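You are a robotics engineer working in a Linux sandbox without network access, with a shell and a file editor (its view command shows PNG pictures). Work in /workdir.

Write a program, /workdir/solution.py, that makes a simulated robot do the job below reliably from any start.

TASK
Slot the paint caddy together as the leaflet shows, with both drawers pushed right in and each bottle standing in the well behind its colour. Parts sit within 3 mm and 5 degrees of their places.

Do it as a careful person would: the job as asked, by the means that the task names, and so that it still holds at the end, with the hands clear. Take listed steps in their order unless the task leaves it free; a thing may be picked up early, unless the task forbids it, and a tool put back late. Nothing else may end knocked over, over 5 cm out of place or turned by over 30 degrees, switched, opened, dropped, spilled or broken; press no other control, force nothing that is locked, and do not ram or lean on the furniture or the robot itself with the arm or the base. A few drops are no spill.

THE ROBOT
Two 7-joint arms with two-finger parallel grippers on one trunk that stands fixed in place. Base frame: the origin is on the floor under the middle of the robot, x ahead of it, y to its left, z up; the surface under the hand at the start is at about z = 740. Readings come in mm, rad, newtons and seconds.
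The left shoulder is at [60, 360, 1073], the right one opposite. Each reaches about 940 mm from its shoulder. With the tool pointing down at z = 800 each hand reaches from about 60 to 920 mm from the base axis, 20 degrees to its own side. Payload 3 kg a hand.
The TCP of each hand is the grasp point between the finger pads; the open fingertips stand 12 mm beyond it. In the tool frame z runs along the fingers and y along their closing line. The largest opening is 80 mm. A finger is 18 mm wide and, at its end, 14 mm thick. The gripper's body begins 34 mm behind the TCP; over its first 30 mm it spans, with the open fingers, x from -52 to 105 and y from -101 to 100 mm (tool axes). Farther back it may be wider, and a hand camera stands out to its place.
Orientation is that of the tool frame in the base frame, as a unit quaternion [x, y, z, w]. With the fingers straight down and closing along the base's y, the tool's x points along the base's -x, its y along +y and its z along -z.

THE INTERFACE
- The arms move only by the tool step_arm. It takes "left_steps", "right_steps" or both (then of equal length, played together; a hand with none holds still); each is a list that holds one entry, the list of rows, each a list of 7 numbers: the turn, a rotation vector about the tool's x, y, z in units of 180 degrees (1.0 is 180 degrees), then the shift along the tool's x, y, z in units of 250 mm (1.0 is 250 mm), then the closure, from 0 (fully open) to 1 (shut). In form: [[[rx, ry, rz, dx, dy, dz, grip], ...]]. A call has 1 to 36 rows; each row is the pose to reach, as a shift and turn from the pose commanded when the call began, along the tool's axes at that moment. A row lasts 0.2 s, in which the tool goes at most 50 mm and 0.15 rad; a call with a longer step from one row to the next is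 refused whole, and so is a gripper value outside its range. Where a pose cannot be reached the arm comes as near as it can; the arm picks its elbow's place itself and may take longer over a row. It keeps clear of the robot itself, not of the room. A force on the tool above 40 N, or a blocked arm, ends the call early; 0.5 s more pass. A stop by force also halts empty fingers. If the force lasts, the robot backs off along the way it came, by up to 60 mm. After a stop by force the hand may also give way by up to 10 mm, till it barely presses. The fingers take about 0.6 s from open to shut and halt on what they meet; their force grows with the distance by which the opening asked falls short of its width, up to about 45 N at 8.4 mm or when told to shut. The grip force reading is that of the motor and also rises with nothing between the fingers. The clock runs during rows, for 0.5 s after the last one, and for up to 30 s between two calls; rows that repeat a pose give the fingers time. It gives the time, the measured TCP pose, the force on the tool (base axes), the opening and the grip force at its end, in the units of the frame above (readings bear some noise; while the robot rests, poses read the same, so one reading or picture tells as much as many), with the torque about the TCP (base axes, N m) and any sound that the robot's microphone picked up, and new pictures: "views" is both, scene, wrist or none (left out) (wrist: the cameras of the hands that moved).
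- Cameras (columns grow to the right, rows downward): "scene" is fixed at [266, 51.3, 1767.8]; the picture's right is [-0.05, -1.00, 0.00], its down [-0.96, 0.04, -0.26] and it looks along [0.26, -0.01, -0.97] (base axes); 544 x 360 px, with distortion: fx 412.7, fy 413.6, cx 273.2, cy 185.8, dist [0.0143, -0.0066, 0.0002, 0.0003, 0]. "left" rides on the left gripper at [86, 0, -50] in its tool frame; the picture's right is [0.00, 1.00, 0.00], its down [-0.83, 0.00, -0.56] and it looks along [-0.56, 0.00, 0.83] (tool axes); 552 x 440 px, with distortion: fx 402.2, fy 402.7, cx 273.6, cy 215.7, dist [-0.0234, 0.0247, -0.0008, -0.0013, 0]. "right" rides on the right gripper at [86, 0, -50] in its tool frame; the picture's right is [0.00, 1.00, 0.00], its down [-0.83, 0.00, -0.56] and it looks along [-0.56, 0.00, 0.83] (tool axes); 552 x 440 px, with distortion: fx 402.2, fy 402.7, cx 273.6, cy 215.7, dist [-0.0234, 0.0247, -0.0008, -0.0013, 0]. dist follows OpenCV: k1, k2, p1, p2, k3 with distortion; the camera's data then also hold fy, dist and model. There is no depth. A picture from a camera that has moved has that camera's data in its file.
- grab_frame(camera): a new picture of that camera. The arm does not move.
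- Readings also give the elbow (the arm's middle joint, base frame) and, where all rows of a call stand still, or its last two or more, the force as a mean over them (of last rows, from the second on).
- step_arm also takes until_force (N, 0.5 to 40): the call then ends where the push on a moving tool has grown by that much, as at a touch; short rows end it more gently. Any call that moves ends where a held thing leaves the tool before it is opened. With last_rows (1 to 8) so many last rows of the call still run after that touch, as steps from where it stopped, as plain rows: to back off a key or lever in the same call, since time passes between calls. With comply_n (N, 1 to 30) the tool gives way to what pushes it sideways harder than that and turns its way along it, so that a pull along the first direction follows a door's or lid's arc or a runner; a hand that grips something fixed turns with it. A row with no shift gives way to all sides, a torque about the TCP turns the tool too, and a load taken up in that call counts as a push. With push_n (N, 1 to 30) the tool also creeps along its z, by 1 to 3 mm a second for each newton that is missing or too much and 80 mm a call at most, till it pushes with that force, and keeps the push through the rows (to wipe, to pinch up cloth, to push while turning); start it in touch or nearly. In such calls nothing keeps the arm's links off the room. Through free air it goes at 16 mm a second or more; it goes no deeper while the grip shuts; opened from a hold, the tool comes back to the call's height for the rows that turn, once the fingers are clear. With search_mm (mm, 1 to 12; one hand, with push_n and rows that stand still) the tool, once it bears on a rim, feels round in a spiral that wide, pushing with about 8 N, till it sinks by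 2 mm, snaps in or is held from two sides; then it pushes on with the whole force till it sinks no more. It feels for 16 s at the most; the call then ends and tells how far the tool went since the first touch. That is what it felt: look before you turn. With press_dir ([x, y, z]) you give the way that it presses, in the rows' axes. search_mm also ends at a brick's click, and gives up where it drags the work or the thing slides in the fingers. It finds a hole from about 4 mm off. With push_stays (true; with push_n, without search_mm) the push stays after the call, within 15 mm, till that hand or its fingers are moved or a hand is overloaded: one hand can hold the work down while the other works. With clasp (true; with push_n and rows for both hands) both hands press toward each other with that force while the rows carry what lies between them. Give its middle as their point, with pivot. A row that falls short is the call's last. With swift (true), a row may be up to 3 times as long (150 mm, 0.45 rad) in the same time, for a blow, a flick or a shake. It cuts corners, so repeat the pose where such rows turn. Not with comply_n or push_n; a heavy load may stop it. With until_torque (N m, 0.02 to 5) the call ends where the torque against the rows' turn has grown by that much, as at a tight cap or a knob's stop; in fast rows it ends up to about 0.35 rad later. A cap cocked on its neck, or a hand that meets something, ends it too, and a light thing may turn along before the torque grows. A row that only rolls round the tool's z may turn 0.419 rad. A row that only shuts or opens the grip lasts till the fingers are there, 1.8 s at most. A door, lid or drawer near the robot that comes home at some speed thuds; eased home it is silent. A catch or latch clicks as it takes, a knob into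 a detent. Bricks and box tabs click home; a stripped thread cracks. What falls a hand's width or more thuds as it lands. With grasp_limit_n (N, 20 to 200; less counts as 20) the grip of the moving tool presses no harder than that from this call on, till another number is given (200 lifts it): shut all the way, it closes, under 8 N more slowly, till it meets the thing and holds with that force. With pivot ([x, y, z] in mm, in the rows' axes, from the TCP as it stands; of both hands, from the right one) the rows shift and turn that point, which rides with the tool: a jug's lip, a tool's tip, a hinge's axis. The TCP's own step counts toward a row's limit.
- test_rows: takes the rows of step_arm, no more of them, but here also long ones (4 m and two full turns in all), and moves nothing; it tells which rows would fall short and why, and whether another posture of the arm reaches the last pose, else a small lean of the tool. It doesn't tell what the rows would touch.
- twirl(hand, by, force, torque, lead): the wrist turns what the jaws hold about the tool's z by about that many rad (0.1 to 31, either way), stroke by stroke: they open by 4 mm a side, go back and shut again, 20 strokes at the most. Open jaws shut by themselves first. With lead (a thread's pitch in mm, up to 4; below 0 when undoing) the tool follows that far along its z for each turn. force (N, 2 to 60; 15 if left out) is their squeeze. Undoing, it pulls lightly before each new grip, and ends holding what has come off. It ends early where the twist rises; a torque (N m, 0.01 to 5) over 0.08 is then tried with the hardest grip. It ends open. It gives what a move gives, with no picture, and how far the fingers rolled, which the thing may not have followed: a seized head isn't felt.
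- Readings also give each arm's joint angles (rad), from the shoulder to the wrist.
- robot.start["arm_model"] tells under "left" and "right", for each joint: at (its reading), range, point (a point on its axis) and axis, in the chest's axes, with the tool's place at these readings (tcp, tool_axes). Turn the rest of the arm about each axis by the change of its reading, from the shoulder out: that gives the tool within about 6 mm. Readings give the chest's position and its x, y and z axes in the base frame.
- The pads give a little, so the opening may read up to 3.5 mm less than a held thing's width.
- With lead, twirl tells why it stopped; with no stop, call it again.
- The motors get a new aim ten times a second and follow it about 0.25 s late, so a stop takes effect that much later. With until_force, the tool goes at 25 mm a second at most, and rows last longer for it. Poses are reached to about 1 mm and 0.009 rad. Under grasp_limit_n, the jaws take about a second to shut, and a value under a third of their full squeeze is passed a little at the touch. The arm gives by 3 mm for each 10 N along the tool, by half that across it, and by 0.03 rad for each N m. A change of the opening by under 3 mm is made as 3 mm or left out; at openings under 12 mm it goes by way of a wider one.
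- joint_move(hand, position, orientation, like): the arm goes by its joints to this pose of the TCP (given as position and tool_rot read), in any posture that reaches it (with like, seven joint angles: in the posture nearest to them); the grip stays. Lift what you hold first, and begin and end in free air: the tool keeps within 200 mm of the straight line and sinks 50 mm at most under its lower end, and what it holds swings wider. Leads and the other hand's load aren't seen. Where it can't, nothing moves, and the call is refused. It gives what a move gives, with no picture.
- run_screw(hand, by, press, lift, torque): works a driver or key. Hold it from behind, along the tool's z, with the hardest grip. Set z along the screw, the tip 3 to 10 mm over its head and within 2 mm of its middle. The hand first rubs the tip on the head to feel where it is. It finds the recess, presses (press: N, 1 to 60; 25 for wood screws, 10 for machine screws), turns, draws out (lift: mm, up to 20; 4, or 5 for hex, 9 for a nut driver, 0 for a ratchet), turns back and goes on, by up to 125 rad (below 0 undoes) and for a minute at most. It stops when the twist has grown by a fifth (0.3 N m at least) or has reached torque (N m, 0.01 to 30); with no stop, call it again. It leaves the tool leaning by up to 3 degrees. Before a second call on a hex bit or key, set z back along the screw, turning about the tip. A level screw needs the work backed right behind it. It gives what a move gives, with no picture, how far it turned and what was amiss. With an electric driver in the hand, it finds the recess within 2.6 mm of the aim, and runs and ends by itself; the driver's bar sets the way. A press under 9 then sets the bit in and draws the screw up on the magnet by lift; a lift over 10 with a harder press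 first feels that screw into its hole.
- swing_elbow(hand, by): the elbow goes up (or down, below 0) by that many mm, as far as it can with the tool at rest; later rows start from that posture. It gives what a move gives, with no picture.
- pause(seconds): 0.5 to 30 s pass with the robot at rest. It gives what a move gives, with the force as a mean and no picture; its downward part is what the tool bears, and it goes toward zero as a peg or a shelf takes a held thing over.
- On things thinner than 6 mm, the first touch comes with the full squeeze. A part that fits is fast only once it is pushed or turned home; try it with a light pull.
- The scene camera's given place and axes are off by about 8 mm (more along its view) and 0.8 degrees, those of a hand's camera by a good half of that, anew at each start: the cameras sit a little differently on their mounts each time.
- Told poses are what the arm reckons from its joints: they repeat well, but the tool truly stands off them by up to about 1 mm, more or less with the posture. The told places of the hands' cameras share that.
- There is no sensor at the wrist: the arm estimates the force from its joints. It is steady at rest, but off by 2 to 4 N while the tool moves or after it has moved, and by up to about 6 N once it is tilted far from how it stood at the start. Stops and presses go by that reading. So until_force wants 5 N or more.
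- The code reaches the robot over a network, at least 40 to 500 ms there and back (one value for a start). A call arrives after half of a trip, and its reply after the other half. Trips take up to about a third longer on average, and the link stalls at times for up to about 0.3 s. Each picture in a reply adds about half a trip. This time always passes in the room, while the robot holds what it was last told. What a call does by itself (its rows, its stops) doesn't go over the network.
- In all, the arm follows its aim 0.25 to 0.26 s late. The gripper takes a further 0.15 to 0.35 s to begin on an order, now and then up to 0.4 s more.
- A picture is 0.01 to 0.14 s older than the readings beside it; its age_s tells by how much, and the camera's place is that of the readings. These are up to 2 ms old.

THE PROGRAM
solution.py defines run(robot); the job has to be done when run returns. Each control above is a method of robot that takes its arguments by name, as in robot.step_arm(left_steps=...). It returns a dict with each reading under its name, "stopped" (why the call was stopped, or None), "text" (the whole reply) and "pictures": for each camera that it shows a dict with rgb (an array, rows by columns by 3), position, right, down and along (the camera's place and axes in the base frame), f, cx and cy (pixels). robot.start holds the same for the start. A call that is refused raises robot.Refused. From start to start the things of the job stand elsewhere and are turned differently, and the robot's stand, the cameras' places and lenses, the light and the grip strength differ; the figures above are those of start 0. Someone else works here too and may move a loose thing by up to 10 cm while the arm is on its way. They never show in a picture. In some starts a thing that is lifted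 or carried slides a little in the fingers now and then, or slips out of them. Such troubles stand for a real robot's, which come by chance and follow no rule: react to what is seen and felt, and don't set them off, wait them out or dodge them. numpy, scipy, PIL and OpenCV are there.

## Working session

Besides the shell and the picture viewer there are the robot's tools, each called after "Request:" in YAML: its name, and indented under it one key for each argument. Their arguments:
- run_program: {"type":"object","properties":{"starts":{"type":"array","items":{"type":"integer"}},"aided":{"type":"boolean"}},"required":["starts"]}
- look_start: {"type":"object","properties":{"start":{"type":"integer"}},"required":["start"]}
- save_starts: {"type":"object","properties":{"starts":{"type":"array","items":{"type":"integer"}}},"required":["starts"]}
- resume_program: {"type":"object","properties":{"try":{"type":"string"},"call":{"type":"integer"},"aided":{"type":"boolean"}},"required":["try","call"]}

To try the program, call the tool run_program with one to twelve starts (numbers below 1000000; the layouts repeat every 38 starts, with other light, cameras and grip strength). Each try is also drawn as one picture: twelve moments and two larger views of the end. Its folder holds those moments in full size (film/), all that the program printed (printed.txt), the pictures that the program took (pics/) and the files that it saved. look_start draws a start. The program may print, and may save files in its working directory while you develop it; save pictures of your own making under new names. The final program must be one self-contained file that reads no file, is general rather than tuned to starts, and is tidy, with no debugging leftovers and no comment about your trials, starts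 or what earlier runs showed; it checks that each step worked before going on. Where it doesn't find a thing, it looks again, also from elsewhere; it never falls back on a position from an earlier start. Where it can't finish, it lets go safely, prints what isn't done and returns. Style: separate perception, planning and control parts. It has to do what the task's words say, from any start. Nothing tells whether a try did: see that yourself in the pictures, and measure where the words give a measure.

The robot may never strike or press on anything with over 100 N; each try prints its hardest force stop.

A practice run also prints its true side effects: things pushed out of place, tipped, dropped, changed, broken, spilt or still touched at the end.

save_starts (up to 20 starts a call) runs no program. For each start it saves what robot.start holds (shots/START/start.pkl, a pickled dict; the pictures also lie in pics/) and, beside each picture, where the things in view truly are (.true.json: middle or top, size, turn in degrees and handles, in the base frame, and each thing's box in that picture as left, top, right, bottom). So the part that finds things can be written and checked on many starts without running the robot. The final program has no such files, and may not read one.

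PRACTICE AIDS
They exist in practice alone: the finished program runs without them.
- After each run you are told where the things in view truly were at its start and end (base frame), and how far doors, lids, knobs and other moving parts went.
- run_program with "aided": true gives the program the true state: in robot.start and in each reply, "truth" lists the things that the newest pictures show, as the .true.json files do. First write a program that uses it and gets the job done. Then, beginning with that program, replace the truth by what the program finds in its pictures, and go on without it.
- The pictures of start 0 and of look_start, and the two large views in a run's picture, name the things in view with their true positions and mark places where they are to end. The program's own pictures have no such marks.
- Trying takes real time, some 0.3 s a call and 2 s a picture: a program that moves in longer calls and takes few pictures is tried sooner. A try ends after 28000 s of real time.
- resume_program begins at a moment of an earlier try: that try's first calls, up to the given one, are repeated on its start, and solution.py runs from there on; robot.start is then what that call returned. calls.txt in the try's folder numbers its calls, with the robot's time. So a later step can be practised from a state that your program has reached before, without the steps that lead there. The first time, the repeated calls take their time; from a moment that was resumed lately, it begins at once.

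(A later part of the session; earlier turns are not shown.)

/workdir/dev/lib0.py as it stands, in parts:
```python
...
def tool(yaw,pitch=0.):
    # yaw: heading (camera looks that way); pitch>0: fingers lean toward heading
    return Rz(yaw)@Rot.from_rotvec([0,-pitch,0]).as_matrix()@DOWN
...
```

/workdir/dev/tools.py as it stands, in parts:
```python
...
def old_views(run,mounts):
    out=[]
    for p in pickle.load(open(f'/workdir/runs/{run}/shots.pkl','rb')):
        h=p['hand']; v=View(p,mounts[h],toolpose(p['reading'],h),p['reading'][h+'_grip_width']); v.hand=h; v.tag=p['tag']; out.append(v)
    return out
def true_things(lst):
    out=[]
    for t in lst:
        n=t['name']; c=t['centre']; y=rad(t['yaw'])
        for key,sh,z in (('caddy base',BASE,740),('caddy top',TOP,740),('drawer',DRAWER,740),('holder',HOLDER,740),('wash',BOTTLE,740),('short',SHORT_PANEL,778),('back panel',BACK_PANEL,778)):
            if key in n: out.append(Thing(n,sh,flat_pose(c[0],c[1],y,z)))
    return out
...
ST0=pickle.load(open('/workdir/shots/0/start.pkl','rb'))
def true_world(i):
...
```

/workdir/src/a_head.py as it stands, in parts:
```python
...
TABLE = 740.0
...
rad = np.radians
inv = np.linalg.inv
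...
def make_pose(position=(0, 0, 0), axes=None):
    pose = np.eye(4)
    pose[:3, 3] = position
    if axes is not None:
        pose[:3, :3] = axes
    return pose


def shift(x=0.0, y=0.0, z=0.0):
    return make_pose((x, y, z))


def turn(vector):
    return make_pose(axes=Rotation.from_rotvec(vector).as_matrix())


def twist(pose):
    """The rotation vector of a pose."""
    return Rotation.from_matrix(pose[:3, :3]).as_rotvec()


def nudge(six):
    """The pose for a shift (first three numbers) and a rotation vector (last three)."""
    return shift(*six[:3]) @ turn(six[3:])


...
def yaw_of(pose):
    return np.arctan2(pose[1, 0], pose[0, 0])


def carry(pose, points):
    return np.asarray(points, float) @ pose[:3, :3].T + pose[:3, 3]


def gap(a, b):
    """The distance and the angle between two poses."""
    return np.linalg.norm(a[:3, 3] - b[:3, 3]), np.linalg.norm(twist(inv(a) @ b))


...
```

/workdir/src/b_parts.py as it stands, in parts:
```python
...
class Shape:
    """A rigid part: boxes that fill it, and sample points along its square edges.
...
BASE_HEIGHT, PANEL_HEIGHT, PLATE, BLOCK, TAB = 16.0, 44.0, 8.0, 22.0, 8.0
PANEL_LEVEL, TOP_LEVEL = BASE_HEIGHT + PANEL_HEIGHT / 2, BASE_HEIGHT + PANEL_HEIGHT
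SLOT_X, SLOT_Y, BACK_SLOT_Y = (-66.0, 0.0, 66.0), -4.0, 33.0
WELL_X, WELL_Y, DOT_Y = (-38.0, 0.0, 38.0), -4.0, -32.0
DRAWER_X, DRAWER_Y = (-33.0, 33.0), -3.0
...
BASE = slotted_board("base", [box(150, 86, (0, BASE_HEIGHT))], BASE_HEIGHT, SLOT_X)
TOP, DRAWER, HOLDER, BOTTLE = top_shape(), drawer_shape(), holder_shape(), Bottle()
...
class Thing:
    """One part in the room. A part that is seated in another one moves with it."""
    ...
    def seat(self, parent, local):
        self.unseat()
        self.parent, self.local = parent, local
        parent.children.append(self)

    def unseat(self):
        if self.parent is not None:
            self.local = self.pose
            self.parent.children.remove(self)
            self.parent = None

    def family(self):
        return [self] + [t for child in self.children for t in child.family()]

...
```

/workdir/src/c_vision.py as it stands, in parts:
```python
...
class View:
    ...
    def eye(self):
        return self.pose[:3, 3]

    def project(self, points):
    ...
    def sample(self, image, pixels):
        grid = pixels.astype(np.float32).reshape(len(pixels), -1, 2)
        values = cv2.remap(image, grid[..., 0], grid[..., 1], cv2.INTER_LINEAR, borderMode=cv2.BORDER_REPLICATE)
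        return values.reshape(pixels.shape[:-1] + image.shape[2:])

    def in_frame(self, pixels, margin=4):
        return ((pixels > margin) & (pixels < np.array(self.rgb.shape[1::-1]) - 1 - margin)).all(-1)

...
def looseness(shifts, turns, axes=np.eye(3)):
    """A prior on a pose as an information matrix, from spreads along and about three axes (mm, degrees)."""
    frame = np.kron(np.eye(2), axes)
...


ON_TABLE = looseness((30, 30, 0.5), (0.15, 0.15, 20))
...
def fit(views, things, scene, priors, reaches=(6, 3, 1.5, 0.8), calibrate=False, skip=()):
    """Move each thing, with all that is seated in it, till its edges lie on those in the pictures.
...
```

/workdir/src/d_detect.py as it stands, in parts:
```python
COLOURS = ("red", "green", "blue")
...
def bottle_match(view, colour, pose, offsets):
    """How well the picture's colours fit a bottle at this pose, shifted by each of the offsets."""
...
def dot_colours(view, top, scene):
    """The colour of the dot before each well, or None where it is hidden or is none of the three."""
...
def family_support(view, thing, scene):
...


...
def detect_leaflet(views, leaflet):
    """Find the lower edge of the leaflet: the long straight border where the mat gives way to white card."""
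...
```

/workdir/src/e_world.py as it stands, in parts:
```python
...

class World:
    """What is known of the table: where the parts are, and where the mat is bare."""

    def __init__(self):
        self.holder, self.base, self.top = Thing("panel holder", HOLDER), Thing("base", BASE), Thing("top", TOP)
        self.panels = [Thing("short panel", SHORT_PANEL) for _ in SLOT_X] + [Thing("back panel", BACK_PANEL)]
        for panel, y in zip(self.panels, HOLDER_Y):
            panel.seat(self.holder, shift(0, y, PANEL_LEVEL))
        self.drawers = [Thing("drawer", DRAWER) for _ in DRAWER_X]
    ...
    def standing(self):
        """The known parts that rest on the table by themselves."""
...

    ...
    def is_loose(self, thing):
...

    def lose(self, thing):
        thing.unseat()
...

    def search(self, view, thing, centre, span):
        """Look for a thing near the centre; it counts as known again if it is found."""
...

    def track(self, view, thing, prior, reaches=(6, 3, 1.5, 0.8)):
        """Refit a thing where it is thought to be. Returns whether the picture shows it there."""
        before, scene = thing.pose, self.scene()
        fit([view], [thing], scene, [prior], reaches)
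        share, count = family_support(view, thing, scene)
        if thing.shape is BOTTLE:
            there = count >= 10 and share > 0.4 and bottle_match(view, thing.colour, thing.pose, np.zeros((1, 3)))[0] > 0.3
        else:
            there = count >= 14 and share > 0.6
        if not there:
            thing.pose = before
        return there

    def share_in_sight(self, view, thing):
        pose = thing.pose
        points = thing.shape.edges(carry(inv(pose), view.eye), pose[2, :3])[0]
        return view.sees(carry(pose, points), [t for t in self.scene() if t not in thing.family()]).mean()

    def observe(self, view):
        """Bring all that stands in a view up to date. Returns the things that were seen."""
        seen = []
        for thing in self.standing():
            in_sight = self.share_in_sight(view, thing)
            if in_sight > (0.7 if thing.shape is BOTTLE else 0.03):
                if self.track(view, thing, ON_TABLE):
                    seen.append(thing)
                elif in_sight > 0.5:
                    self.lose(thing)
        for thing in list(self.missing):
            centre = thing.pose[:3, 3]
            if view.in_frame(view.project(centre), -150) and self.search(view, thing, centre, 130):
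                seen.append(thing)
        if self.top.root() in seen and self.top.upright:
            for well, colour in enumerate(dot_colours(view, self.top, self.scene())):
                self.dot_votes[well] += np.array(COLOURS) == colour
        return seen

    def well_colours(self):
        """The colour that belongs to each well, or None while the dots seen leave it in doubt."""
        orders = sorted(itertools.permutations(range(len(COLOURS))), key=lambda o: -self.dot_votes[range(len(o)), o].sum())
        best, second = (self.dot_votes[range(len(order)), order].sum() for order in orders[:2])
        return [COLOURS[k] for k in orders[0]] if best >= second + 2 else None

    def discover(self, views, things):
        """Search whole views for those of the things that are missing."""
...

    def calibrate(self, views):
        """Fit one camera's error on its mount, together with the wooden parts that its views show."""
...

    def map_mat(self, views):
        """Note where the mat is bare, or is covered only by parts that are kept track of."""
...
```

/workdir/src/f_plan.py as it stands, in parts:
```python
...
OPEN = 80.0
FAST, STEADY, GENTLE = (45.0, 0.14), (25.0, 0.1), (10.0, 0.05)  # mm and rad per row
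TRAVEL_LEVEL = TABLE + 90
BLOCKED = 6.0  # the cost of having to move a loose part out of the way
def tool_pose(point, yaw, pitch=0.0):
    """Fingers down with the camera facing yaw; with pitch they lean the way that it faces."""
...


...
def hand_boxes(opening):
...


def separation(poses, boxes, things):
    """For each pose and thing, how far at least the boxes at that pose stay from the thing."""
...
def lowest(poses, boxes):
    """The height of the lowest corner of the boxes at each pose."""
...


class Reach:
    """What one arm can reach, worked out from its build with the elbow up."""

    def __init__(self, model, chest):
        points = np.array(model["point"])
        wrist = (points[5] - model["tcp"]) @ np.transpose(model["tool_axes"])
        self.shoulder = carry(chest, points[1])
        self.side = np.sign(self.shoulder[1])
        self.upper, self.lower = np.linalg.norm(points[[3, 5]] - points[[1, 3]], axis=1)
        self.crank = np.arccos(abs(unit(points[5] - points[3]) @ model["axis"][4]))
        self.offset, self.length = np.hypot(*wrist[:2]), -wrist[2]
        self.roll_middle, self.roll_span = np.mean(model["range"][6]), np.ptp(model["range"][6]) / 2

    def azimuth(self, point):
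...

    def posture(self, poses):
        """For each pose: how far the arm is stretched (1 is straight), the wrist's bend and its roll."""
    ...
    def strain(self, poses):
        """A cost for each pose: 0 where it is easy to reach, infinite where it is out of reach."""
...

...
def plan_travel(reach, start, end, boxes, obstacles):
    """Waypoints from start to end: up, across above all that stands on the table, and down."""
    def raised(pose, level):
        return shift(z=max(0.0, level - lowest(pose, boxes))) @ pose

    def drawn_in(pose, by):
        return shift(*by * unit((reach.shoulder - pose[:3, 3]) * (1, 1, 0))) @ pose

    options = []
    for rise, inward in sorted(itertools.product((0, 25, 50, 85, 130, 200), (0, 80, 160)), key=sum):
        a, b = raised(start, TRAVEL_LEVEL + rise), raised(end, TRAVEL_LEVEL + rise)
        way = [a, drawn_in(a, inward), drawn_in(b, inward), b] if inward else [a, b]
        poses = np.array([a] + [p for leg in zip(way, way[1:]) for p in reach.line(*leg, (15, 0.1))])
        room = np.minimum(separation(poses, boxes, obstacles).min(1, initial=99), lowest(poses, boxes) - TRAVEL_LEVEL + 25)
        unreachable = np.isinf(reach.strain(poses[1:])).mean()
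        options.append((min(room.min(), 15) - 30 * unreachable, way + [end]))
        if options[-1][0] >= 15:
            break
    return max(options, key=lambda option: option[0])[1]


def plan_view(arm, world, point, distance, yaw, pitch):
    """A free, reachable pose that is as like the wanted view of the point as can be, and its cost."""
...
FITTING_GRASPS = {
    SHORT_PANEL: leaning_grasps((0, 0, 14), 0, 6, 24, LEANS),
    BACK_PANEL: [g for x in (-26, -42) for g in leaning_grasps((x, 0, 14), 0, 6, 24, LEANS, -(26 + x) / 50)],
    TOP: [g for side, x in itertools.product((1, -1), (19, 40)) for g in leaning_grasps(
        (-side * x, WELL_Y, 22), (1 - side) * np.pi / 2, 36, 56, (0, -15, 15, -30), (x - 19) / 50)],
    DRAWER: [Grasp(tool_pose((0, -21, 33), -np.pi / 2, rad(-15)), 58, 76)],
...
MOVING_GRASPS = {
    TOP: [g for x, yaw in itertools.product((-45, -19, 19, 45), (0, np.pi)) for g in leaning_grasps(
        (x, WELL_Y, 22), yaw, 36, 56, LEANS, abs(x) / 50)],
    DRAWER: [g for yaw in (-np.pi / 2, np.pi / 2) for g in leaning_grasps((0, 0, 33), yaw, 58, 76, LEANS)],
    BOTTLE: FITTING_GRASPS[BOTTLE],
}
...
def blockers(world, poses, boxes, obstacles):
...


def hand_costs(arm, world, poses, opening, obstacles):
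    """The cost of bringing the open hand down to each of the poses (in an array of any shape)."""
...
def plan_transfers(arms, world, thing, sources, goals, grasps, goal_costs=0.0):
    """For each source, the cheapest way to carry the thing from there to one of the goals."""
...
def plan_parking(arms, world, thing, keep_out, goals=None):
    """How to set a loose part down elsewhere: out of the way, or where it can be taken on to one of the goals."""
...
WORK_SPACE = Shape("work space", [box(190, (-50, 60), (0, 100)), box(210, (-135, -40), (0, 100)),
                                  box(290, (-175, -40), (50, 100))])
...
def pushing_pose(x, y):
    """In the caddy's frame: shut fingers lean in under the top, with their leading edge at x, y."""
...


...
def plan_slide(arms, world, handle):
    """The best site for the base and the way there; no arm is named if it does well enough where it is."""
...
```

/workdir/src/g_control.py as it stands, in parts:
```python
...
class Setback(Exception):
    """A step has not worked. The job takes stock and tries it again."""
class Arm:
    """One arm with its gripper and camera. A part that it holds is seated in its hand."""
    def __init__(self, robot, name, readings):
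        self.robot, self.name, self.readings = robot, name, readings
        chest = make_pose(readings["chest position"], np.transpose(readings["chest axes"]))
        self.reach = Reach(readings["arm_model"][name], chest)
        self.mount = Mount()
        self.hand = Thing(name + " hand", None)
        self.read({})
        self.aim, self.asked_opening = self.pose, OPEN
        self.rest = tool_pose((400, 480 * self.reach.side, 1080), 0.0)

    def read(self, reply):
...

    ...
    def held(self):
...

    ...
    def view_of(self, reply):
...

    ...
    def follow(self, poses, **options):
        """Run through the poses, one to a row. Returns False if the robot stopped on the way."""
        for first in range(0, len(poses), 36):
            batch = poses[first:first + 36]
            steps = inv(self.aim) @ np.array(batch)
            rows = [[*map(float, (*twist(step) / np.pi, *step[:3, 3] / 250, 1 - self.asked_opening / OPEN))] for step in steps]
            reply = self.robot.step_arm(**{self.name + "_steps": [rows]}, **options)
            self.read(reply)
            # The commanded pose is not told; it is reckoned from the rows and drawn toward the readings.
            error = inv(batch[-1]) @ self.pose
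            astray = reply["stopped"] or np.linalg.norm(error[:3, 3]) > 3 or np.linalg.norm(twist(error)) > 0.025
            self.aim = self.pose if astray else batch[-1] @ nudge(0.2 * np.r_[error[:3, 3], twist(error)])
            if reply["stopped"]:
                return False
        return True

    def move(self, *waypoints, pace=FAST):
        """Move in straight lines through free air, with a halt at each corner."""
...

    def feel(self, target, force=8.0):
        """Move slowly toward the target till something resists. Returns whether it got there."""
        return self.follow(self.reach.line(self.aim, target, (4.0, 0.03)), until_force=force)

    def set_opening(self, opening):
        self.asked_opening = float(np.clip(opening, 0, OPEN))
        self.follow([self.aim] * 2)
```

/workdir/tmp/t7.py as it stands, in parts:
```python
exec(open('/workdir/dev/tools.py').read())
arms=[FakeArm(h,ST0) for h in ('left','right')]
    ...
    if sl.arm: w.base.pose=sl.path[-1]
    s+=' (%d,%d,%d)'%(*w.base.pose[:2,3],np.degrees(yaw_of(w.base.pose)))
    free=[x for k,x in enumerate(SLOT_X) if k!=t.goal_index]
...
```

```bash
cd /workdir && python3 - <<'EOF'
p='src/f_plan.py'; s=open(p).read()
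s=s.replace('''        self.roll_middle, self.roll_span = np.mean(model["range"][6]), np.ptp(model["range"][6]) / 2
''','''        rolls = np.array(model["range"][6]) * -np.dot(model["axis"][6], model["tool_axes"][2])
        self.roll_middle, self.roll_span = rolls.mean(), np.ptp(rolls) / 2
''')
s=s.replace('''    def raised(pose, level):
        return shift(z=max(0.0, level - lowest(pose, boxes))) @ pose

    def drawn_in''','''    def drawn_in''')
s=s.replace("raised(start, TRAVEL_LEVEL + rise), raised(end, TRAVEL_LEVEL + rise)","(raised(pose, boxes, TRAVEL_LEVEL + rise) for pose in (start, end))")
s=s.replace('''class Reach:''','''def raised(pose, boxes, level=TRAVEL_LEVEL):
    return shift(z=max(0.0, level - lowest(pose, boxes))) @ pose


class Reach:''')
open(p,'w').write(s)

p='src/e_world.py'; s=open(p).read()
old=s[s.index('    def track(self'):s.index('    def well_colours')]
new='''    def track(self, view, thing, prior, reaches=(6, 3, 1.5, 0.8)):
        """Refit a thing where it is thought to be. Returns whether it is there, or None if the view cannot tell."""
        before, scene = thing.pose, self.scene()
        count = family_support(view, thing, scene)[1]
        if count < 14:
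            return None
        fit([view], [thing], scene, [prior], reaches)
        share = family_support(view, thing, scene)[0]
        if thing.shape is BOTTLE:
            share = min(share + 0.2, 2 * bottle_match(view, thing.colour, thing.pose, np.zeros((1, 3)))[0])
        if share > 0.6:
            return True
        thing.pose = before
        return False if count >= (30 if thing.shape is BOTTLE else 50) and share < 0.45 else None

    def observe(self, view):
        """Bring all that stands in a view up to date. Returns the things that were seen."""
        seen = []
        for thing in self.standing():
            thing.pose = levelled(thing.pose)
            there = self.track(view, thing, ON_TABLE)
            if there:
                seen.append(thing)
            elif there is not None:
                self.lose(thing)
        for thing in list(self.missing):
            centre = thing.pose[:3, 3]
            if view.in_frame(view.project(centre), -150) and self.search(view, thing, centre, 130):
                seen.append(thing)
        if self.top.root() in seen and self.top.upright:
            for well, colour in enumerate(dot_colours(view, self.top, self.scene())):
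                self.dot_votes[well] += np.array(COLOURS) == colour
        return seen

'''
s=s.replace(old,new)
s=s.replace('''class World:''','''def levelled(pose):
    """The pose with the axis that is nearly upright set exactly so."""
    axis = np.abs(pose[2, :3]).argmax()
    error = np.cross(pose[:3, axis] * np.sign(pose[2, axis]), Z)
    return make_pose(pose[:3, 3], (turn(error) @ pose)[:3, :3]) if np.linalg.norm(error) < 0.03 else pose


def in_the_fingers(tool):
    """A prior for a held part: it can slide and turn only in the plane of the pads."""
    return looseness((5, 0.4, 5), (0.4, 8, 0.4), tool[:3, :3])


def drawer_front(view, caddy, x):
    """Where a drawer's white front meets the base, as a y in the caddy's frame, or None if no front shows."""
    ys = np.arange(-42, -30, 0.25)
    line = np.array([[(x + across, y, BASE_HEIGHT) for across in range(-22, 23, 4)] for y in ys])
    board, front = (view.sample(view.tint, view.project(carry(caddy.pose, line + step))) for step in (-1.2 * Y, 1.2 * Z))
    contrast = np.median((board - front) @ (1, -1, 0), axis=1)
    return ys[contrast > 0.9 * contrast.max()].mean() if contrast.max() > 0.08 else None


class World:''')
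open(p,'w').write(s)

p='src/g_control.py'; s=open(p).read()
s=s.replace('''    def feel(self, target''','''    def settle(self, target, tolerance):
        """Get the held part as near to a pose as the joints' friction allows, by a few small corrections."""
        for _ in range(5):
            if misfit(self.held, target) < tolerance:
                break
            self.aim = self.pose
            self.move(self.tool_for(target), pace=GENTLE)

    def tool_for(self, target):
        """The tool's pose that puts the held part at the target."""
        return target @ inv(self.held.local)

    def feel(self, target''')
open(p,'w').write(s)
EOF
cat >> src/f_plan.py <<'EOF'
def misfit(thing, target):
    """How far the corners of a part are from those of its target, across the way that it goes in."""
    errors = carry(inv(target) @ thing.pose, thing.shape.corners) - thing.shape.corners
    return np.abs(errors[:, [0, 2] if thing.shape is DRAWER else [0, 1]]).max()


def marker(pose, boxes):
    """A stand-in obstacle for room that has to stay free."""
    return Thing("kept free", Shape("marker", boxes), pose)


EOF
cat > src/h_job.py <<'EOF'


# ======================================================================================
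# The job
# ======================================================================================

SHORT_PANEL_PLACES = [shift(x, SLOT_Y, PANEL_LEVEL) @ turn(Z * np.pi / 2) for x in SLOT_X]
BACK_PANEL_PLACE, TOP_PLACE = shift(0, BACK_SLOT_Y, PANEL_LEVEL), shift(z=TOP_LEVEL)
DRAWER_PLACES = [shift(x, DRAWER_Y, BASE_HEIGHT) for x in DRAWER_X]
BOTTLE_PLACES = [shift(x, WELL_Y, TOP_LEVEL + PLATE) for x in WELL_X]
# From a drawer's place: just before its opening, just inside it, and as far in as the fingers can bring it.
DRAWER_OUT, DRAWER_ENTERED, DRAWER_LET_GO = (shift(0, y, 1) for y in (-78, -62, -30))
SURVEY = {"right": ((370, -320, -20), (620, -320, -15), (620, -50, -15)),
          "left": ((370, 240, -20), (620, 240, -15), (370, -30, -20))}
IN_ITS_PLACE = looseness((4, 4, 4), (3, 3, 3))
ATTEMPTS = 5


class Job:
    """The steps of the assembly, each with its checks, and what is done when one of them fails."""

    def __init__(self, robot):
        readings = dict(robot.start)
        self.arms = [Arm(robot, name, readings) for name in ("right", "left")]
        self.first_views = [arm.view_of(robot.start) for arm in self.arms]
        self.world = World()
        self.kept_free = []
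        self.taken_from = None

    # ----- moving and looking -----

    def travel(self, arm, pose):
        """Take a hand to a pose, with the other one out of the way."""
        for other in self.arms:
            if other is not arm:
                self.withdraw(other)
        self.go(arm, pose)

    def go(self, arm, pose):
        up, *across, down = plan_travel(arm.reach, arm.aim, pose, arm.boxes(), self.world.obstacles())
        arm.move(up, *across, down, pace=STEADY if arm.held else FAST)

    def withdraw(self, arm):
        if gap(arm.pose, arm.rest)[0] > 10:
            self.go(arm, arm.rest)

    def lift(self, arm):
        arm.move(raised(arm.aim, arm.boxes(), TRAVEL_LEVEL + 15), pace=STEADY)

    def look(self, arm):
        """Take a picture and bring the held part and all else in it up to date. Returns the things seen."""
        view = arm.look()
        if arm.held:
            self.world.track(view, arm.held, in_the_fingers(arm.pose))
        return view, self.world.observe(view)

    def view_point(self, point, distance, heading, pitch=rad(-15)):
        """Go to look at a point with the hand that suits; heading gives the wanted yaw for an arm."""
        arms = [arm for arm in self.arms if arm.held] or self.arms
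        plans = [plan_view(arm, self.world, point, distance, heading(arm), pitch) for arm in arms]
        best = np.argmin([cost + (gap(arm.pose, arm.rest)[0] < 10) * 0.5 for arm, (_, cost) in zip(arms, plans)])
        if np.isinf(plans[best][1]):
            raise Setback("there is no place to look from")
        if not arms[best].held:
            arms[best].set_opening(OPEN)
        self.travel(arms[best], plans[best][0])
        return self.look(arms[best])

    def survey(self, offset=0.0):
        """Look over the whole table from above. Returns the views."""
        views = []
        for arm in self.arms:
            arm.set_opening(OPEN)
            for x, y, pitch in SURVEY[arm.name]:
                pose = tool_pose((x + 70, y + offset, TABLE + 325), 0.0, rad(pitch))
                self.travel(arm, pose)
                views.append(arm.look())
        return views

    def get_bearings(self):
        """Find all parts, learn how the cameras sit on the hands and map the free table."""
        world = self.world
        views = self.survey() + self.first_views
        detect_leaflet(views, world.leaflet)
        world.discover(views, [thing for thing in world.missing if thing.shape is not BOTTLE])
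        for arm in self.arms[::-1]:
            own = [view for view in views if view.mount is arm.mount]
            wooden = [thing.pose[:3, 3] for thing in world.standing()] or [np.array([600, 0, TABLE])]
            point = min(wooden, key=lambda p: np.linalg.norm(p[:2] - (560, 100 * arm.reach.side)))
            for yaw, pitch in ((80, -10), (0, -25), (-40, 10), (-100, -10)):
                heading = arm.reach.azimuth(point) + arm.reach.side * rad(yaw)
                pose, cost = plan_view(arm, world, point, 300, heading, rad(pitch))
                if np.isfinite(cost):
                    self.travel(arm, pose)
                    own.append(arm.look())
                    views.append(own[-1])
            world.calibrate(own)
        world.discover(views[::-1], list(world.missing))
        world.map_mat(views)

    def find_missing(self):
        """Look for what is not where it was: first round there, from several sides, then all over the table."""
        world = self.world
        for thing, (distance, yaw) in itertools.product(list(world.missing), ((330, 0), (400, 70), (400, -70))):
            point = np.r_[thing.pose[:2, 3], TABLE]
            if thing in world.missing and point[:2].any():
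                view, _ = self.view_point(point, distance, lambda arm: arm.reach.azimuth(point) + rad(yaw))
                world.discover([view], [thing])
        for offset in (50, -50):
            if world.missing and not any(arm.held for arm in self.arms):
                views = self.survey(offset)
                for view in views:
                    world.observe(view)
                world.discover(views, list(world.missing))

    def need(self, *things):
        for thing in things:
            if thing.root() in self.world.missing:
                raise Setback(f"the {thing.root().name} is not to be seen")

    # ----- handling -----

    def grip(self, arm, thing, grasp):
        """Close the fingers on a part, after a look from above it and another one from round it."""
        root, planned, boxes = thing.root(), thing.pose, hand_boxes(grasp.opening)
        arm.set_opening(grasp.opening)
        self.travel(arm, raised(planned @ grasp.pose, boxes, TRAVEL_LEVEL + 15))
        if root not in self.look(arm)[1]:
            self.world.lose(root)
        target, obstacles = thing.pose @ grasp.pose, self.world.obstacles(thing)
        if root in self.world.missing or gap(planned, thing.pose)[0] > 10:
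            raise Setback(f"the {thing.name} has been moved")
        if separation(target[None], boxes, obstacles).min() < 0:
            raise Setback(f"something is in the way of the {thing.name}")
        arm.move(raised(target, boxes), pace=STEADY)
        if not arm.feel(target, 12):
            raise Setback(f"the fingers met something on the way to the {thing.name}")
        self.look(arm)
        if root in self.world.missing or gap(target, thing.pose @ grasp.pose)[0] > 5:
            raise Setback(f"the {thing.name} has been moved")
        arm.set_opening(0)
        if not grasp.width - 4 < arm.opening < grasp.width + 2.5:
            raise Setback(f"the fingers did not close on the {thing.name}")

    def pick(self, thing, plan):
        thing.pose = plan.source
        self.grip(plan.arm, thing, plan.grasp)
        self.taken_from = (thing.parent, thing.local)
        plan.arm.take(thing, plan.grasp)
        plan.arm.move(shift(z=12) @ plan.arm.aim, pace=GENTLE)
        self.lift(plan.arm)

    def line_up(self, arm, frame, place, tolerance):
        """Hold a part just short of its place in a frame, as a picture taken there confirms."""
        for _ in range(4):
            target = frame.pose @ place
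            arm.move(arm.tool_for(target), pace=GENTLE)
            arm.settle(target, tolerance)
            self.look(arm)
            self.need(frame)
            if misfit(arm.held, frame.pose @ place) < tolerance + 0.3:
                return
        arm.settle(frame.pose @ place, tolerance)

    def hover(self, arm, frame, place, vantage=np.eye(4)):
        """Carry the held part to above its place, and see the frame from there, wherever it has got to."""
        for _ in range(3):
            planned = frame.pose
            above = raised(arm.tool_for(frame.pose @ vantage @ place), arm.boxes(), TRAVEL_LEVEL + 15)
            self.travel(arm, above)
            if frame.root() not in self.look(arm)[1]:
                self.world.lose(frame.root())
                self.find_missing()
                self.need(frame)
            target = arm.tool_for(frame.pose @ place)
            if hand_costs(arm, self.world, target[None], arm.grasp.opening, self.world.obstacles())[0] >= BLOCKED + 4:
                break
            if gap(planned, frame.pose)[0] < 10:
                return
        raise Setback(f"the way to the place of the {arm.held.name} is not free")

    def slot_in(self, arm, frame, place):
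        """Lower the held part into its slots or its well, and let go once it is down."""
        thing = arm.held
        depth = BLOCK - PLATE if thing.shape is BOTTLE else TAB
        self.hover(arm, frame, place)
        for attempt in range(4):
            self.line_up(arm, frame, shift(z=depth + 5) @ place, 0.6)
            goal = frame.pose @ place
            arm.feel(shift(z=goal[2, 3] - thing.pose[2, 3] - 0.5) @ arm.aim)
            if thing.pose[2, 3] - goal[2, 3] < 2.5:
                arm.let_go()
                self.lift(arm)
                return self.confirm(self.look(arm)[0], thing, frame, place)
            arm.move(shift(z=6) @ arm.aim, pace=GENTLE)
        raise Setback(f"the {thing.name} does not go in")

    def confirm(self, view, thing, frame, place):
        """Count a part as seated if the view shows it in its place."""
        thing.seat(frame, place)
        there = self.world.track(view, thing, IN_ITS_PLACE)
        distance, angle = gap(thing.local, place)
        if not there or distance > 2.2 or angle > rad(4):
            thing.unseat()
            if not there:
                self.world.lose(thing)
            raise Setback(f"the {thing.name} is not in its place")
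        thing.local = place

    def set_down(self, arm, goal):
        """Stand the held part on the table."""
        thing = arm.held
        self.travel(arm, raised(arm.tool_for(goal), arm.boxes(), TRAVEL_LEVEL + 15))
        self.look(arm)
        arm.move(arm.tool_for(shift(z=12) @ goal), pace=GENTLE)
        arm.feel(arm.tool_for(shift(z=-1) @ goal))
        arm.let_go()
        self.lift(arm)
        if thing not in self.look(arm)[1]:
            self.world.lose(thing)

    def clear_way(self, boxes_at, ignoring, depth=0):
        """Park the first loose part that is in the way of these boxes at these poses. Returns whether one was."""
        world = self.world
        in_way = [t for boxes, poses in boxes_at for t in blockers(world, np.array(poses), boxes, world.obstacles(*ignoring))]
        in_way = [thing for thing in in_way if world.is_loose(thing)]
        if in_way:
            keep_out = [marker(pose, boxes) for boxes, poses in boxes_at for pose in poses]
            self.park(in_way[0], plan_parking(self.arms, world, in_way[0], keep_out + self.kept_free), depth + 1)
        return bool(in_way)

    def is_blocked(self, thing, plan, depth=0):
        if plan.arm is None or depth > 3:
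            raise Setback(f"there is no way to take the {thing.name}")
        poses = [plan.source @ plan.grasp.pose, plan.goal @ plan.grasp.pose]
        return self.clear_way([(hand_boxes(plan.grasp.opening), poses)], [thing], depth)

    def park(self, thing, plan, depth=0):
        if not self.is_blocked(thing, plan, depth):
            self.pick(thing, plan)
            self.set_down(plan.arm, plan.goal)

    def fetch(self, things, places, costs=0.0):
        """Pick up one of the things in a way that suits one of the places. Returns the arm and that place."""
        world = self.world
        for _ in range(8):
            self.find_missing()
            known = [thing for thing in things if thing.root() not in world.missing]
            self.need(world.base, *(known or things))
            goals = world.base.pose @ np.array(places)
            plans = [plan_transfers(self.arms, world, t, [t.pose], goals, FITTING_GRASPS[t.shape], costs)[0] for t in known]
            thing, plan = min(zip(known, plans), key=lambda pair: pair[1].cost)
            if plan.cost > 5 and thing.shape in MOVING_GRASPS:
                nearer = plan_parking(self.arms, world, thing, self.kept_free, goals)
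                if nearer.cost + 2 < plan.cost:
                    self.park(thing, nearer)
                    continue
            if not self.is_blocked(thing, plan):
                place = inv(world.base.pose) @ plan.goal
                self.pick(thing, plan)
                return plan.arm, place
        raise Setback(f"the way to the {things[0].name} does not get free")

    # ----- the leaflet's steps -----

    def unfitted(self, things):
        return [thing for thing in things if thing.parent is not self.world.base]

    def empty(self, places):
        taken = [thing.local for thing in self.world.base.children]
        return [place for place in places if all(gap(place, pose)[0] > 10 for pose in taken)]

    def fit_part(self, things, places, costs=0.0):
        arm, place = self.fetch(self.unfitted(things), places, costs)
        self.slot_in(arm, self.world.base, place)

    def fit_short_panel(self):
        places = self.empty(SHORT_PANEL_PLACES)
        self.fit_part(self.world.panels[:3], places, [abs(place[0, 3]) / 130 for place in places])

    def site_base(self):
        """Slide the base, by the panel that stands in it, to where both hands can work on it from the front."""
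        world, base = self.world, self.world.base
        for _ in range(10):
            self.find_missing()
            self.need(base)
            handle = base.children[0]
            slide = plan_slide(self.arms, world, handle)
            site = base.pose if slide.arm is None else slide.path[-1]
            self.kept_free = [marker(site, WORK_SPACE.boxes)]
            if slide.arm is None:
                return
            hands = slide.path @ handle.local @ slide.grasp.pose
            swept = [(BASE.boxes + [[-4], [4]], slide.path[2:]), (hand_boxes(slide.grasp.opening), hands)]
            if not self.clear_way(swept + [(WORK_SPACE.boxes, [site])], base.family()):
                arm = slide.arm
                self.grip(arm, handle, slide.grasp)
                hold = inv(slide.path[0]) @ shift(z=0.7) @ arm.aim
                rows = [pose for leg in zip(slide.path, slide.path[1:]) for pose in arm.reach.line(*(leg @ hold), (15, 0.1))]
                grip = inv(base.pose) @ arm.pose
                arm.follow(rows)
                base.pose = levelled(make_pose(np.r_[(arm.pose @ inv(grip))[:2, 3], TABLE], (arm.pose @ inv(grip))[:3, :3]))
                arm.set_opening(slide.grasp.opening)
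                self.lift(arm)
                if base not in self.look(arm)[1]:
                    world.lose(base)

    def enter_drawer(self):
        """Carry a drawer to an empty opening and slide it in as far as the fingers can go with it."""
        base, places = self.world.base, self.empty(DRAWER_PLACES)
        arm, place = self.fetch(self.unfitted(self.world.drawers), [place @ DRAWER_OUT for place in places])
        drawer, place = arm.held, place @ inv(DRAWER_OUT)
        self.hover(arm, base, place @ DRAWER_OUT, vantage=shift(0, 25, 110))
        arm.move(arm.tool_for(base.pose @ shift(0, -8, 110) @ place @ DRAWER_OUT),
                 arm.tool_for(base.pose @ shift(0, -8, 0) @ place @ DRAWER_OUT), pace=STEADY)
        for _ in range(4):
            self.line_up(arm, base, place @ DRAWER_OUT, 0.45)
            before, start = base.pose, arm.aim
            hold = inv(DRAWER_OUT) @ inv(before @ place) @ start
            went = arm.feel(before @ place @ DRAWER_ENTERED @ hold)
            self.look(arm)
            if went and gap(before, base.pose)[0] < 2 and arm.feel(before @ place @ DRAWER_LET_GO @ hold):
                arm.let_go()
                drawer.seat(base, place @ DRAWER_LET_GO @ shift(z=-1))
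                arm.move(before @ shift(y=-8) @ inv(before) @ arm.aim, pace=GENTLE)
                return self.lift(arm)
            arm.move(start, pace=GENTLE)
        raise Setback("the drawer does not go in")

    def push_drawer(self, drawer):
        """Push a drawer home with the shut fingers, and see from the front that it is."""
        world, base = self.world, self.world.base
        place = min(DRAWER_PLACES, key=lambda p: gap(p, drawer.local)[0])
        stroke = np.array([pushing_pose(place[0, 3], y) for y in (DRAWER_Y - 33 - 42, DRAWER_Y - 33 + 3)])
        self.need(base)
        while self.clear_way([(hand_boxes(0), base.pose @ stroke)], base.family()):
            self.find_missing()
        arm = min(self.arms, key=lambda a: a.reach.strain(base.pose @ stroke).max() + 2 * (gap(a.pose, a.rest)[0] < 10))
        arm.set_opening(0)
        self.travel(arm, raised(base.pose @ stroke[0], arm.boxes(), TRAVEL_LEVEL + 50))
        self.look(arm)
        self.need(base)
        start, end = base.pose @ stroke
        arm.move(raised(start, arm.boxes()), pace=STEADY)
        if arm.feel(start, 12):
            arm.feel(end, 12)
            arm.move(start, pace=GENTLE)
        self.lift(arm)
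        drawer.local = place
        self.check_drawer(self.view_front(), drawer)

    def view_front(self):
        base = self.world.base
        view, seen = self.view_point(carry(base.pose, (0, -30, 45)), 230, lambda _: yaw_of(base.pose) + np.pi / 2, rad(5))
        if base not in seen:
            self.world.lose(base)
            self.need(base)
        return view

    def check_drawer(self, view, drawer):
        front = drawer_front(view, self.world.base, drawer.local[0, 3])
        if front is None or front < DRAWER_Y - 33 - 1.8:
            drawer.local = drawer.local @ shift(y=-20)
            raise Setback("the drawer is not right in")

    def fit_drawer(self):
        sticking_out = [d for d in self.world.drawers if d.parent is self.world.base and d.local[1, 3] < DRAWER_Y - 1]
        if not sticking_out:
            self.enter_drawer()
            return self.fit_drawer()
        self.push_drawer(sticking_out[0])

    def fit_bottle(self, bottle):
        for _ in range(3):
            if self.world.well_colours() is None:
                self.view_front()
        colours = self.world.well_colours()
        if colours is None:
            raise Setback("the colours before the wells are not clear")
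        self.fit_part([bottle], [BOTTLE_PLACES[colours.index(bottle.colour)]])

    # ----- the whole -----

    def recover(self):
        """After a setback: put back what is still held, open the hands and raise them."""
        for arm in self.arms:
            if arm.held and not arm.has_hold():
                thing = arm.held
                self.world.lose(thing)
                thing.pose = make_pose(np.r_[thing.pose[:2, 3], TABLE])
            if arm.held:
                self.lift(arm)
                frame, place = self.taken_from
                self.set_down(arm, place) if frame is None else self.slot_in(arm, frame, place)
            if arm.opening < arm.asked_opening - 1 or arm.asked_opening == 0:
                arm.set_opening(arm.opening + 16)
            self.lift(arm)

    def steps(self):
        """The steps in the leaflet's order: a name, a test of whether it is done, and what to do."""
        world = self.world
        short, back, drawers = world.panels[:3], world.panels[3:], world.drawers

        def drawers_in():
            return sum(d.parent is world.base and d.local[1, 3] > DRAWER_Y - 1 for d in drawers)

        yield "first short panel", lambda: len(self.unfitted(short)) < 3, self.fit_short_panel
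        yield "placing of the base", lambda: bool(self.kept_free) and self.sited, self.site_base
        yield "second short panel", lambda: len(self.unfitted(short)) < 2, self.fit_short_panel
        yield "third short panel", lambda: not self.unfitted(short), self.fit_short_panel
        yield "back panel", lambda: not self.unfitted(back), lambda: self.fit_part(back, [BACK_PANEL_PLACE])
        yield "top", lambda: not self.unfitted([world.top]), lambda: self.fit_part([world.top], [TOP_PLACE])
        yield "first drawer", lambda: drawers_in() >= 1, self.fit_drawer
        yield "second drawer", lambda: drawers_in() >= 2, self.fit_drawer
        for bottle in world.bottles[::-1]:
            yield bottle.name, lambda b=bottle: b.parent is world.base, lambda b=bottle: self.fit_bottle(b)

    def run(self):
        self.get_bearings()
        for name, done, step in self.steps():
            for attempt in range(ATTEMPTS):
                try:
                    if attempt:
                        self.recover()
                    step()
                    break
                except Setback as setback:
                    print(f"{name}: {setback}")
            else:
                print(f"Not done: the {name} and all after it")
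                break
        for arm in self.arms:
            self.withdraw(arm)


def run(robot):
    Job(robot).run()
EOF
python3 - <<'EOF'
p='/workdir/src/g_control.py'; s=open(p).read()
s=s.replace('''        self.aim, self.asked_opening = self.pose, OPEN
''','''        self.aim, self.asked_opening, self.grasp = self.pose, OPEN, None
''')
s=s.replace('''            if reply["stopped"]:
                return False
''','''            if self.held and not self.has_hold():
                raise Setback(f"the {self.held.name} has slipped out of the fingers")
            if reply["stopped"]:
                return False
''')
s=s.replace('''        self.asked_opening = float(np.clip(opening, 0, OPEN))
        self.follow([self.aim] * 2)
''','''        opening = float(np.clip(opening, 0, OPEN))
        if opening != self.asked_opening:
            self.asked_opening = opening
            self.follow([self.aim] * 2)

    def take(self, thing, grasp):
        """Note that the fingers have closed on a part: the pads centre it and set it square between them."""
        error = inv(grasp.pose) @ inv(thing.pose) @ self.pose
        thing.seat(self.hand, inv(grasp.pose @ nudge(np.r_[error[:3, 3], twist(error)] * (1, 0, 1, 0, 1, 0))))
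        self.grasp = grasp

    def has_hold(self):
        return self.opening > self.grasp.width - 4

    def let_go(self):
        self.held.unseat()
        self.set_opening(self.grasp.opening)
''')
open(p,'w').write(s)
EOF
cat > dev/fake.py <<'EOF'
# offline kinematic stand-in: perfect perception, checks paths for collisions and reach
exec(open('/workdir/dev/tools.py').read())
def play(i,verbose=False,edit=None):
    w,ok=true_world(i); log=[]; worst=[]
    if edit: edit(w)
    class R: start=ST0
    Arm.view_of=lambda s,r:None
    job=Job(R); job.world=w; w.dot_votes=np.eye(3)*3; job.get_bearings=lambda:None
    rows=[0]
    def follow(a,poses,**o):
        if not len(poses): return True
        P=np.array(poses); rows[0]+=len(P)+3
        if np.isinf(a.reach.strain(P)).any():
            st=a.reach.posture(P); log.append(f'!reach({st[0].max():.3f},{np.degrees(st[1].min()):.0f},{np.degrees(abs(st[2]).max()):.0f})')
        if a.asked_opening>0 or not near(a): a.readings[a.name+'_grip_width']=a.asked_opening if not a.held else a.opening
        else: a.readings[a.name+'_grip_width']=near(a)
        obs=w.obstacles()
        if a.opening>0 and a.asked_opening==0 and not a.held: obs=[t for t in obs if t.root() is not w.base and gap(t.pose,a.pose)[0]>70]
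        if a.opening==0: obs=[t for t in obs if t.shape is not DRAWER or t.parent is None]
        S=separation(P,hand_boxes(a.opening),obs).min(0)
        if a.held:
            ob2=[t for t in obs if t.root() not in (w.base,w.holder)]
            S=np.r_[S,separation(P@a.held.local,a.held.shape.boxes,ob2).min(0)]; obs=obs+ob2
        if S.min()<0: log.append(f'!hit({obs[S.argmin()].name},{S.min():.0f})')
        a.hand.pose=a.aim=P[-1]; return True
    def near(a):
        if a.held: return a.grasp.width
        return getattr(a,'want',0)
    Arm.follow=follow; Arm.look=lambda a:None
    World.observe=lambda s,v:s.standing(); World.track=lambda *a,**k:True
    g0=job.grip
    def grip(arm,thing,grasp):
        arm.want=grasp.width; g0(arm,thing,grasp); arm.want=0
        log.append(f'{thing.name[:2]}:{arm.name[0]}{round(np.degrees(np.arccos(np.clip(-grasp.pose[2,2],-1,1)))) or ""}')
    job.grip=grip
    s0=job.set_down
    def sd(arm,goal): log[-1]+='P'; s0(arm,goal)
    job.set_down=sd
    globals()['drawer_front']=lambda *a:-36
    globals()['print']=lambda *a:log.append('<'+' '.join(map(str,a))+'>')
    t0=time.time(); job.run(); del globals()['print']
    out=[]; [out.append(l) for l in log if not out or l!=out[-1] or l[0] not in '!<']
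    print(i,'(%d,%d,%d)'%(*w.base.pose[:2,3],np.degrees(yaw_of(w.base.pose))),' '.join(out),'%.0fs %ds'%(time.time()-t0,rows[0]*.2))
    return w
if __name__=='__main__':
    for i in map(int,sys.argv[1:]) if sys.argv[1:] else range(38): play(i)
EOF
python3 dev/fake.py 2>&1 | cut -c1-330
```

```text
0 (559,20,-120) sh:l15 sh:r !hit(short panel,-12) sh:l15 sh:l ba:l to:r dr:r15 dr:r15P dr:r15 bl:l gr:r re:r 1s 350s
1 (560,-19,-59) sh:l sh:l !hit(short panel,-11) sh:l sh:l ba:l <top: there is no way to take the top> <Not done: the top and all after it> 2s 102s
2 (560,19,-119) sh:l sh:r !hit(short panel,-12) sh:l sh:l15 ba:l to:r30 !hit(leaflet,-13) !hit(leaflet,-1) dr:rP dr:r15 dr:r15P dr:r15 bl:r15 gr:l re:l30 1s 396s
3 (479,-99,-135) sh:l sh:l !hit(short panel,-10) sh:l sh:l ba:l to:r15 dr:rP dr:r15 dr:r15P dr:r15 bl:l gr:l re:l15 2s 351s
4 (420,120,-89) sh:l15 sh:r !hit(short panel,-9) sh:l15 sh:l15 ba:l15 to:r !hit(leaflet,-7) dr:r15 !reach(0.679,43,110) dr:lP dr:r15 !reach(0.679,43,110) bl:l15 gr:l15 re:r15 2s 375s
5 (660,-79,-60) sh:r sh:l !hit(short panel,-12) sh:l sh:r ba:l gr:rP to:r15 !hit(leaflet,-31) !hit(leaflet,-22) dr:l15 dr:r30P dr:l15 bl:r15 gr:r re:r 2s 375s
6 (580,20,-120) sh:l15 sh:r !hit(short panel,-9) sh:l sh:l <back panel: there is no way to take the back panel> <Not done: the back panel and all after it> 1s 96s
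7 (540,20,-60) sh:l sh:r !hit(short panel,-10) sh:l sh:r ba:l to:r dr:l15 dr:l15 bl:l15 gr:r re:l 1s 333s
8 (540,-40,-119) sh:r gr:r15P sh:l !hit(short panel,-7) sh:l sh:l ba:l gr:rP to:r30P to:r30 dr:r15P dr:r15 dr:r15P dr:r15 bl:r15 gr:r re:r 3s 430s
9 (440,80,-90) sh:l sh:r !hit(short panel,-11) sh:r !hit(short panel,-10) sh:l15 sh:l15 ba:l15 to:r dr:lP dr:r15 <second drawer: there is no way to take the drawer> <Not done: the second drawer and all after it> 2s 254s
10 (700,-79,-59) sh:r sh:r !hit(short panel,-14) sh:l sh:r15 ba:l to:r dr:r15P dr:l15 dr:r15P dr:l15 bl:r gr:r15 re:r15 2s 390s
11 (539,-39,-119) sh:r to:r15P sh:r !hit(short panel,-10) sh:l sh:l ba:l to:r15P to:r30 dr:r15 dr:rP dr:r15 bl:r gr:r15 re:r 2s 404s
12 (560,-19,-59) sh:l re:r15P sh:r !hit(short panel,-10) sh:l sh:l15 ba:l <top: there is no way to take the top> <Not done: the top and all after it> 2s 137s
13 (480,140,-90) sh:l gr:lP sh:r !hit(short panel,-10) sh:l15 sh:l15 <back panel: there is no way to take the back panel> <Not done: the back panel and all after it> 5s 127s
14 (559,-20,-60) sh:l sh:l !hit(short panel,-13) sh:l sh:l ba:l to:r15 dr:r15P dr:l15 dr:r30P dr:l15 bl:l15 gr:r re:r 2s 370s
15 (560,19,-119) sh:l sh:l !hit(short panel,-12) sh:l !hit(short panel,-9) sh:l sh:l ba:l <top: there is no way to take the top> <Not done: the top and all after it> 3s 121s
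16 (560,0,-119) sh:l sh:r !hit(short panel,-11) sh:l sh:l15 ba:l <top: there is no way to take the top> <Not done: the top and all after it> 2s 112s
17 (580,0,-119) sh:r sh:r !hit(short panel,-7) sh:l sh:l ba:l to:r15 bl:lP dr:lP dr:r15 dr:r15P dr:r15 bl:l gr:r re:r15 2s 404s
18 (560,-19,-59) sh:l sh:l !hit(short panel,-8) sh:l sh:l15 ba:l to:r dr:rP dr:l15 dr:r15P dr:l15 bl:r gr:l15 re:r15 2s 376s
19 (460,100,-44) sh:l sh:r !hit(short panel,-15) sh:l15 sh:l30 ba:l15 <top: there is no way to take the top> <Not done: the top and all after it> 2s 133s
20 (499,-120,-89) sh:r re:rP dr:r15P sh:l !hit(short panel,-12) sh:l !hit(short panel,-3) sh:l sh:l ba:l <top: there is no way to take the top> <Not done: the top and all after it> 5s 181s
21 (559,20,-119) sh:l sh:r !hit(short panel,-15) sh:l sh:l15 ba:l to:r dr:r15 dr:lP dr:r15 bl:r15 gr:l30 re:r 2s 376s
22 (580,0,-59) sh:r gr:rP sh:r !hit(short panel,-15) sh:l sh:l <back panel: there is no way to take the back panel> <Not done: the back panel and all after it> 5s 123s
23 (460,-60,-89) sh:r gr:rP sh:r15 !hit(short panel,-5) sh:l sh:l15 ba:l <top: there is no way to take the top> <Not done: the top and all after it> 5s 144s
24 (480,-100,-135) sh:l sh:l !hit(short panel,-15) sh:l sh:l ba:l to:r15 dr:r15 dr:r15P dr:r15 bl:l gr:l15 re:r 2s 343s
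25 (480,100,-44) sh:l sh:r !hit(short panel,-10) sh:l sh:l30 ba:l15 to:r dr:l15 dr:rP dr:l15 bl:r gr:l15 !hit(leaflet,-8) !hit(blue bottle,-2) re:r15 2s 372s
26 (680,60,-60) sh:l bl:rP sh:l !hit(short panel,-11) sh:l15 sh:l15 ba:l <top: there is no way to take the top> <Not done: the top and all after it> 3s 147s
27 (560,20,-59) sh:l15 sh:r !hit(short panel,-10) sh:l sh:l15 ba:l to:r dr:r15P dr:l15 dr:r30P dr:l15 bl:l15 gr:l15 re:r 2s 391s
28 (560,20,-60) sh:l sh:r !hit(short panel,-14) sh:l <third short panel: there is no way to take the short panel> <Not done: the third short panel and all after it> 1s 83s
29 (623,95,98) sh:l sh:l sh:l15 ba:l <top: there is no way to take the top> <Not done: the top and all after it> 4s 93s
30 (460,-40,-89) sh:r re:lP gr:lP sh:r15 !hit(short panel,-10) sh:r sh:l ba:l to:r15 !hit(leaflet,-7) dr:l15 <second drawer: there is no way to take the drawer> <Not done: the second drawer and all after it> 5s 258s
31 (559,-20,-60) sh:l sh:l !hit(short panel,-15) sh:l sh:l ba:l <top: there is no way to take the top> <Not done: the top and all after it> 2s 106s
32 (639,-100,-75) sh:r gr:rP sh:r !hit(short panel,-9) sh:r sh:r ba:l to:r30 dr:r15P dr:l15 <second drawer: there is no way to take the drawer> <Not done: the second drawer and all after it> 2s 265s
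33 (519,99,-89) sh:l15 sh:r !hit(short panel,-14) sh:r !hit(short panel,-10) sh:l sh:l15 ba:l to:r15P to:r15 dr:r15 gr:rP dr:r15 bl:l gr:r re:r15 3s 399s
34 (560,-40,-119) sh:l sh:l !hit(short panel,-15) sh:r sh:l15 ba:l <top: there is no way to take the top> <Not done: the top and all after it> 2s 118s
35 (774,-47,-66) sh:l sh:l30 <third short panel: there is no way to take the short panel> <Not done: the third short panel and all after it> 0s 52s
36 (460,80,-90) sh:l sh:r !hit(short panel,-9) sh:l15 sh:l15 ba:l15 to:r30 dr:r15 <second drawer: there is no way to take the drawer> <Not done: the second drawer and all after it> 2s 216s
37 (741,-104,-79) sh:r sh:r sh:r15 <back panel: there is no way to take the back panel> <Not done: the back panel and all after it> 1s 72s
```

```bash
cd /workdir && cat > dev/e7.py <<'EOF'
import pickle
def run(robot):
    R=dict(robot.start); arms={h:Arm(robot,h,R) for h in ('left','right')}; out=[]; rng=np.random.default_rng(1)
    arms['left'].move(arms['left'].rest); a=arms['right']; a.set_opening(0)
    r=robot.test_rows(right_steps=[[[0,0,0,-2.0,0,0,0]]]); print({k:v for k,v in r.items() if not k.startswith(('left','right','chest'))})
    def go(p,tag):
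        try: a.move(p); ok=True
        except Setback: ok=False
        out.append((tag,p,a.pose,R['right_joint angles'],R['right_elbow'],ok,R['stopped']))
        if not ok: a.move(tool_pose((520,-150,930),0))
    # far reach, sideways where nothing stands
    for d in (780,795,802,808,814,822): 
        go(tool_pose((60+d*np.cos(-.1),-360+d*np.sin(-.1),900),0),'far')
    for x,y in ((400,0),(470,-100),(470,120),(560,0),(650,-30)):
        for yaw in (135,160,180,200,-20,20):
            for pitch in ((-15,-28) if abs(yaw)>90 else (20,)):
                go(tool_pose((x,y,900),rad(yaw),rad(pitch)),'lean')
    for k in range(40):
        p=tool_pose((rng.uniform(420,720),rng.uniform(-400,50),920),rng.uniform(-np.pi,np.pi),rad(rng.choice([-42,-30,-15,15,30])))
        go(p,'rand')
    pickle.dump(out,open('post.pkl','wb'))
EOF
cat src/[a-g]*.py dev/e7.py > solution.py
```

```text
(no output)
```

Request:
run_program:
  starts: [6]

```text
start 6: the program ran to its end; ended at 335 s after 106 calls; force stops 0; side effects: none; picture: runs/010_start6/film.png
truly, at the start (base frame, mm): slotted caddy base middle [802.0, -62.0, 748.0], turned -179.0 degrees; short upright panel middle [705.0, 165.0, 778.0], turned -111.0 degrees; short upright panel middle [744.0, 150.0, 778.0], turned -111.0 degrees; short upright panel middle [784.0, 135.0, 778.0], turned -111.0 degrees; long back panel middle [823.0, 120.0, 778.0], turned -111.0 degrees; caddy top middle [880.0, -257.0, 751.0], turned -91.0 degrees; small caddy drawer middle [705.0, -202.0, 761.0], turned -90.0 degrees; small caddy drawer middle [750.0, -344.0, 761.0], turned 4.0 degrees; sealed red wash middle [663.0, -288.0, 779.0], turned 77.0 degrees; sealed green wash middle [902.0, 105.0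, 779.0], turned -125.0 degrees; sealed blue wash middle [616.0, -119.0, 779.0], turned -163.0 degrees; panel holder middle [764.0, 143.0, 748.0], turned -111.0 degrees; pink mould half middle [730.0, 410.0, 749.0], turned -97.0 degrees; clamp bar middle [830.0, 375.0, 745.0], turned -87.0 degrees
truly, at the end (base frame, mm): slotted caddy base middle [802.0, -62.0, 748.0], turned -179.0 degrees; short upright panel middle [705.0, 165.0, 778.0], turned -111.0 degrees; short upright panel middle [744.0, 150.0, 778.0], turned -111.0 degrees; short upright panel middle [784.0, 135.0, 778.0], turned -111.0 degrees; long back panel middle [823.0, 120.0, 778.0], turned -111.0 degrees; caddy top middle [880.0, -257.0, 751.0], turned -91.0 degrees; small caddy drawer middle [705.0, -202.0, 761.0], turned -90.0 degrees; small caddy drawer middle [750.0, -344.0, 761.0], turned 4.0 degrees; sealed red wash middle [663.0, -288.0, 779.0], turned 77.0 degrees; sealed green wash middle [902.0, 105.0, 779.0], turned -125.0 degrees; sealed blue wash middle [616.0, -119.0, 779.0], turned -163.0 degrees; panel holder middle [764.0, 143.0, 748.0], turned -111.0 degrees; paint caddy leaflet middle [1070.0, -100.0, 873.0], turned -88.0 degrees
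{'stopped': None, 'text': 'right hand would fall short: row 1 (row 1: the arm is stretched; short by 194.0 mm and 0.0 rad; no clear posture reaches the last pose from here)', 'pictures': {}}
```

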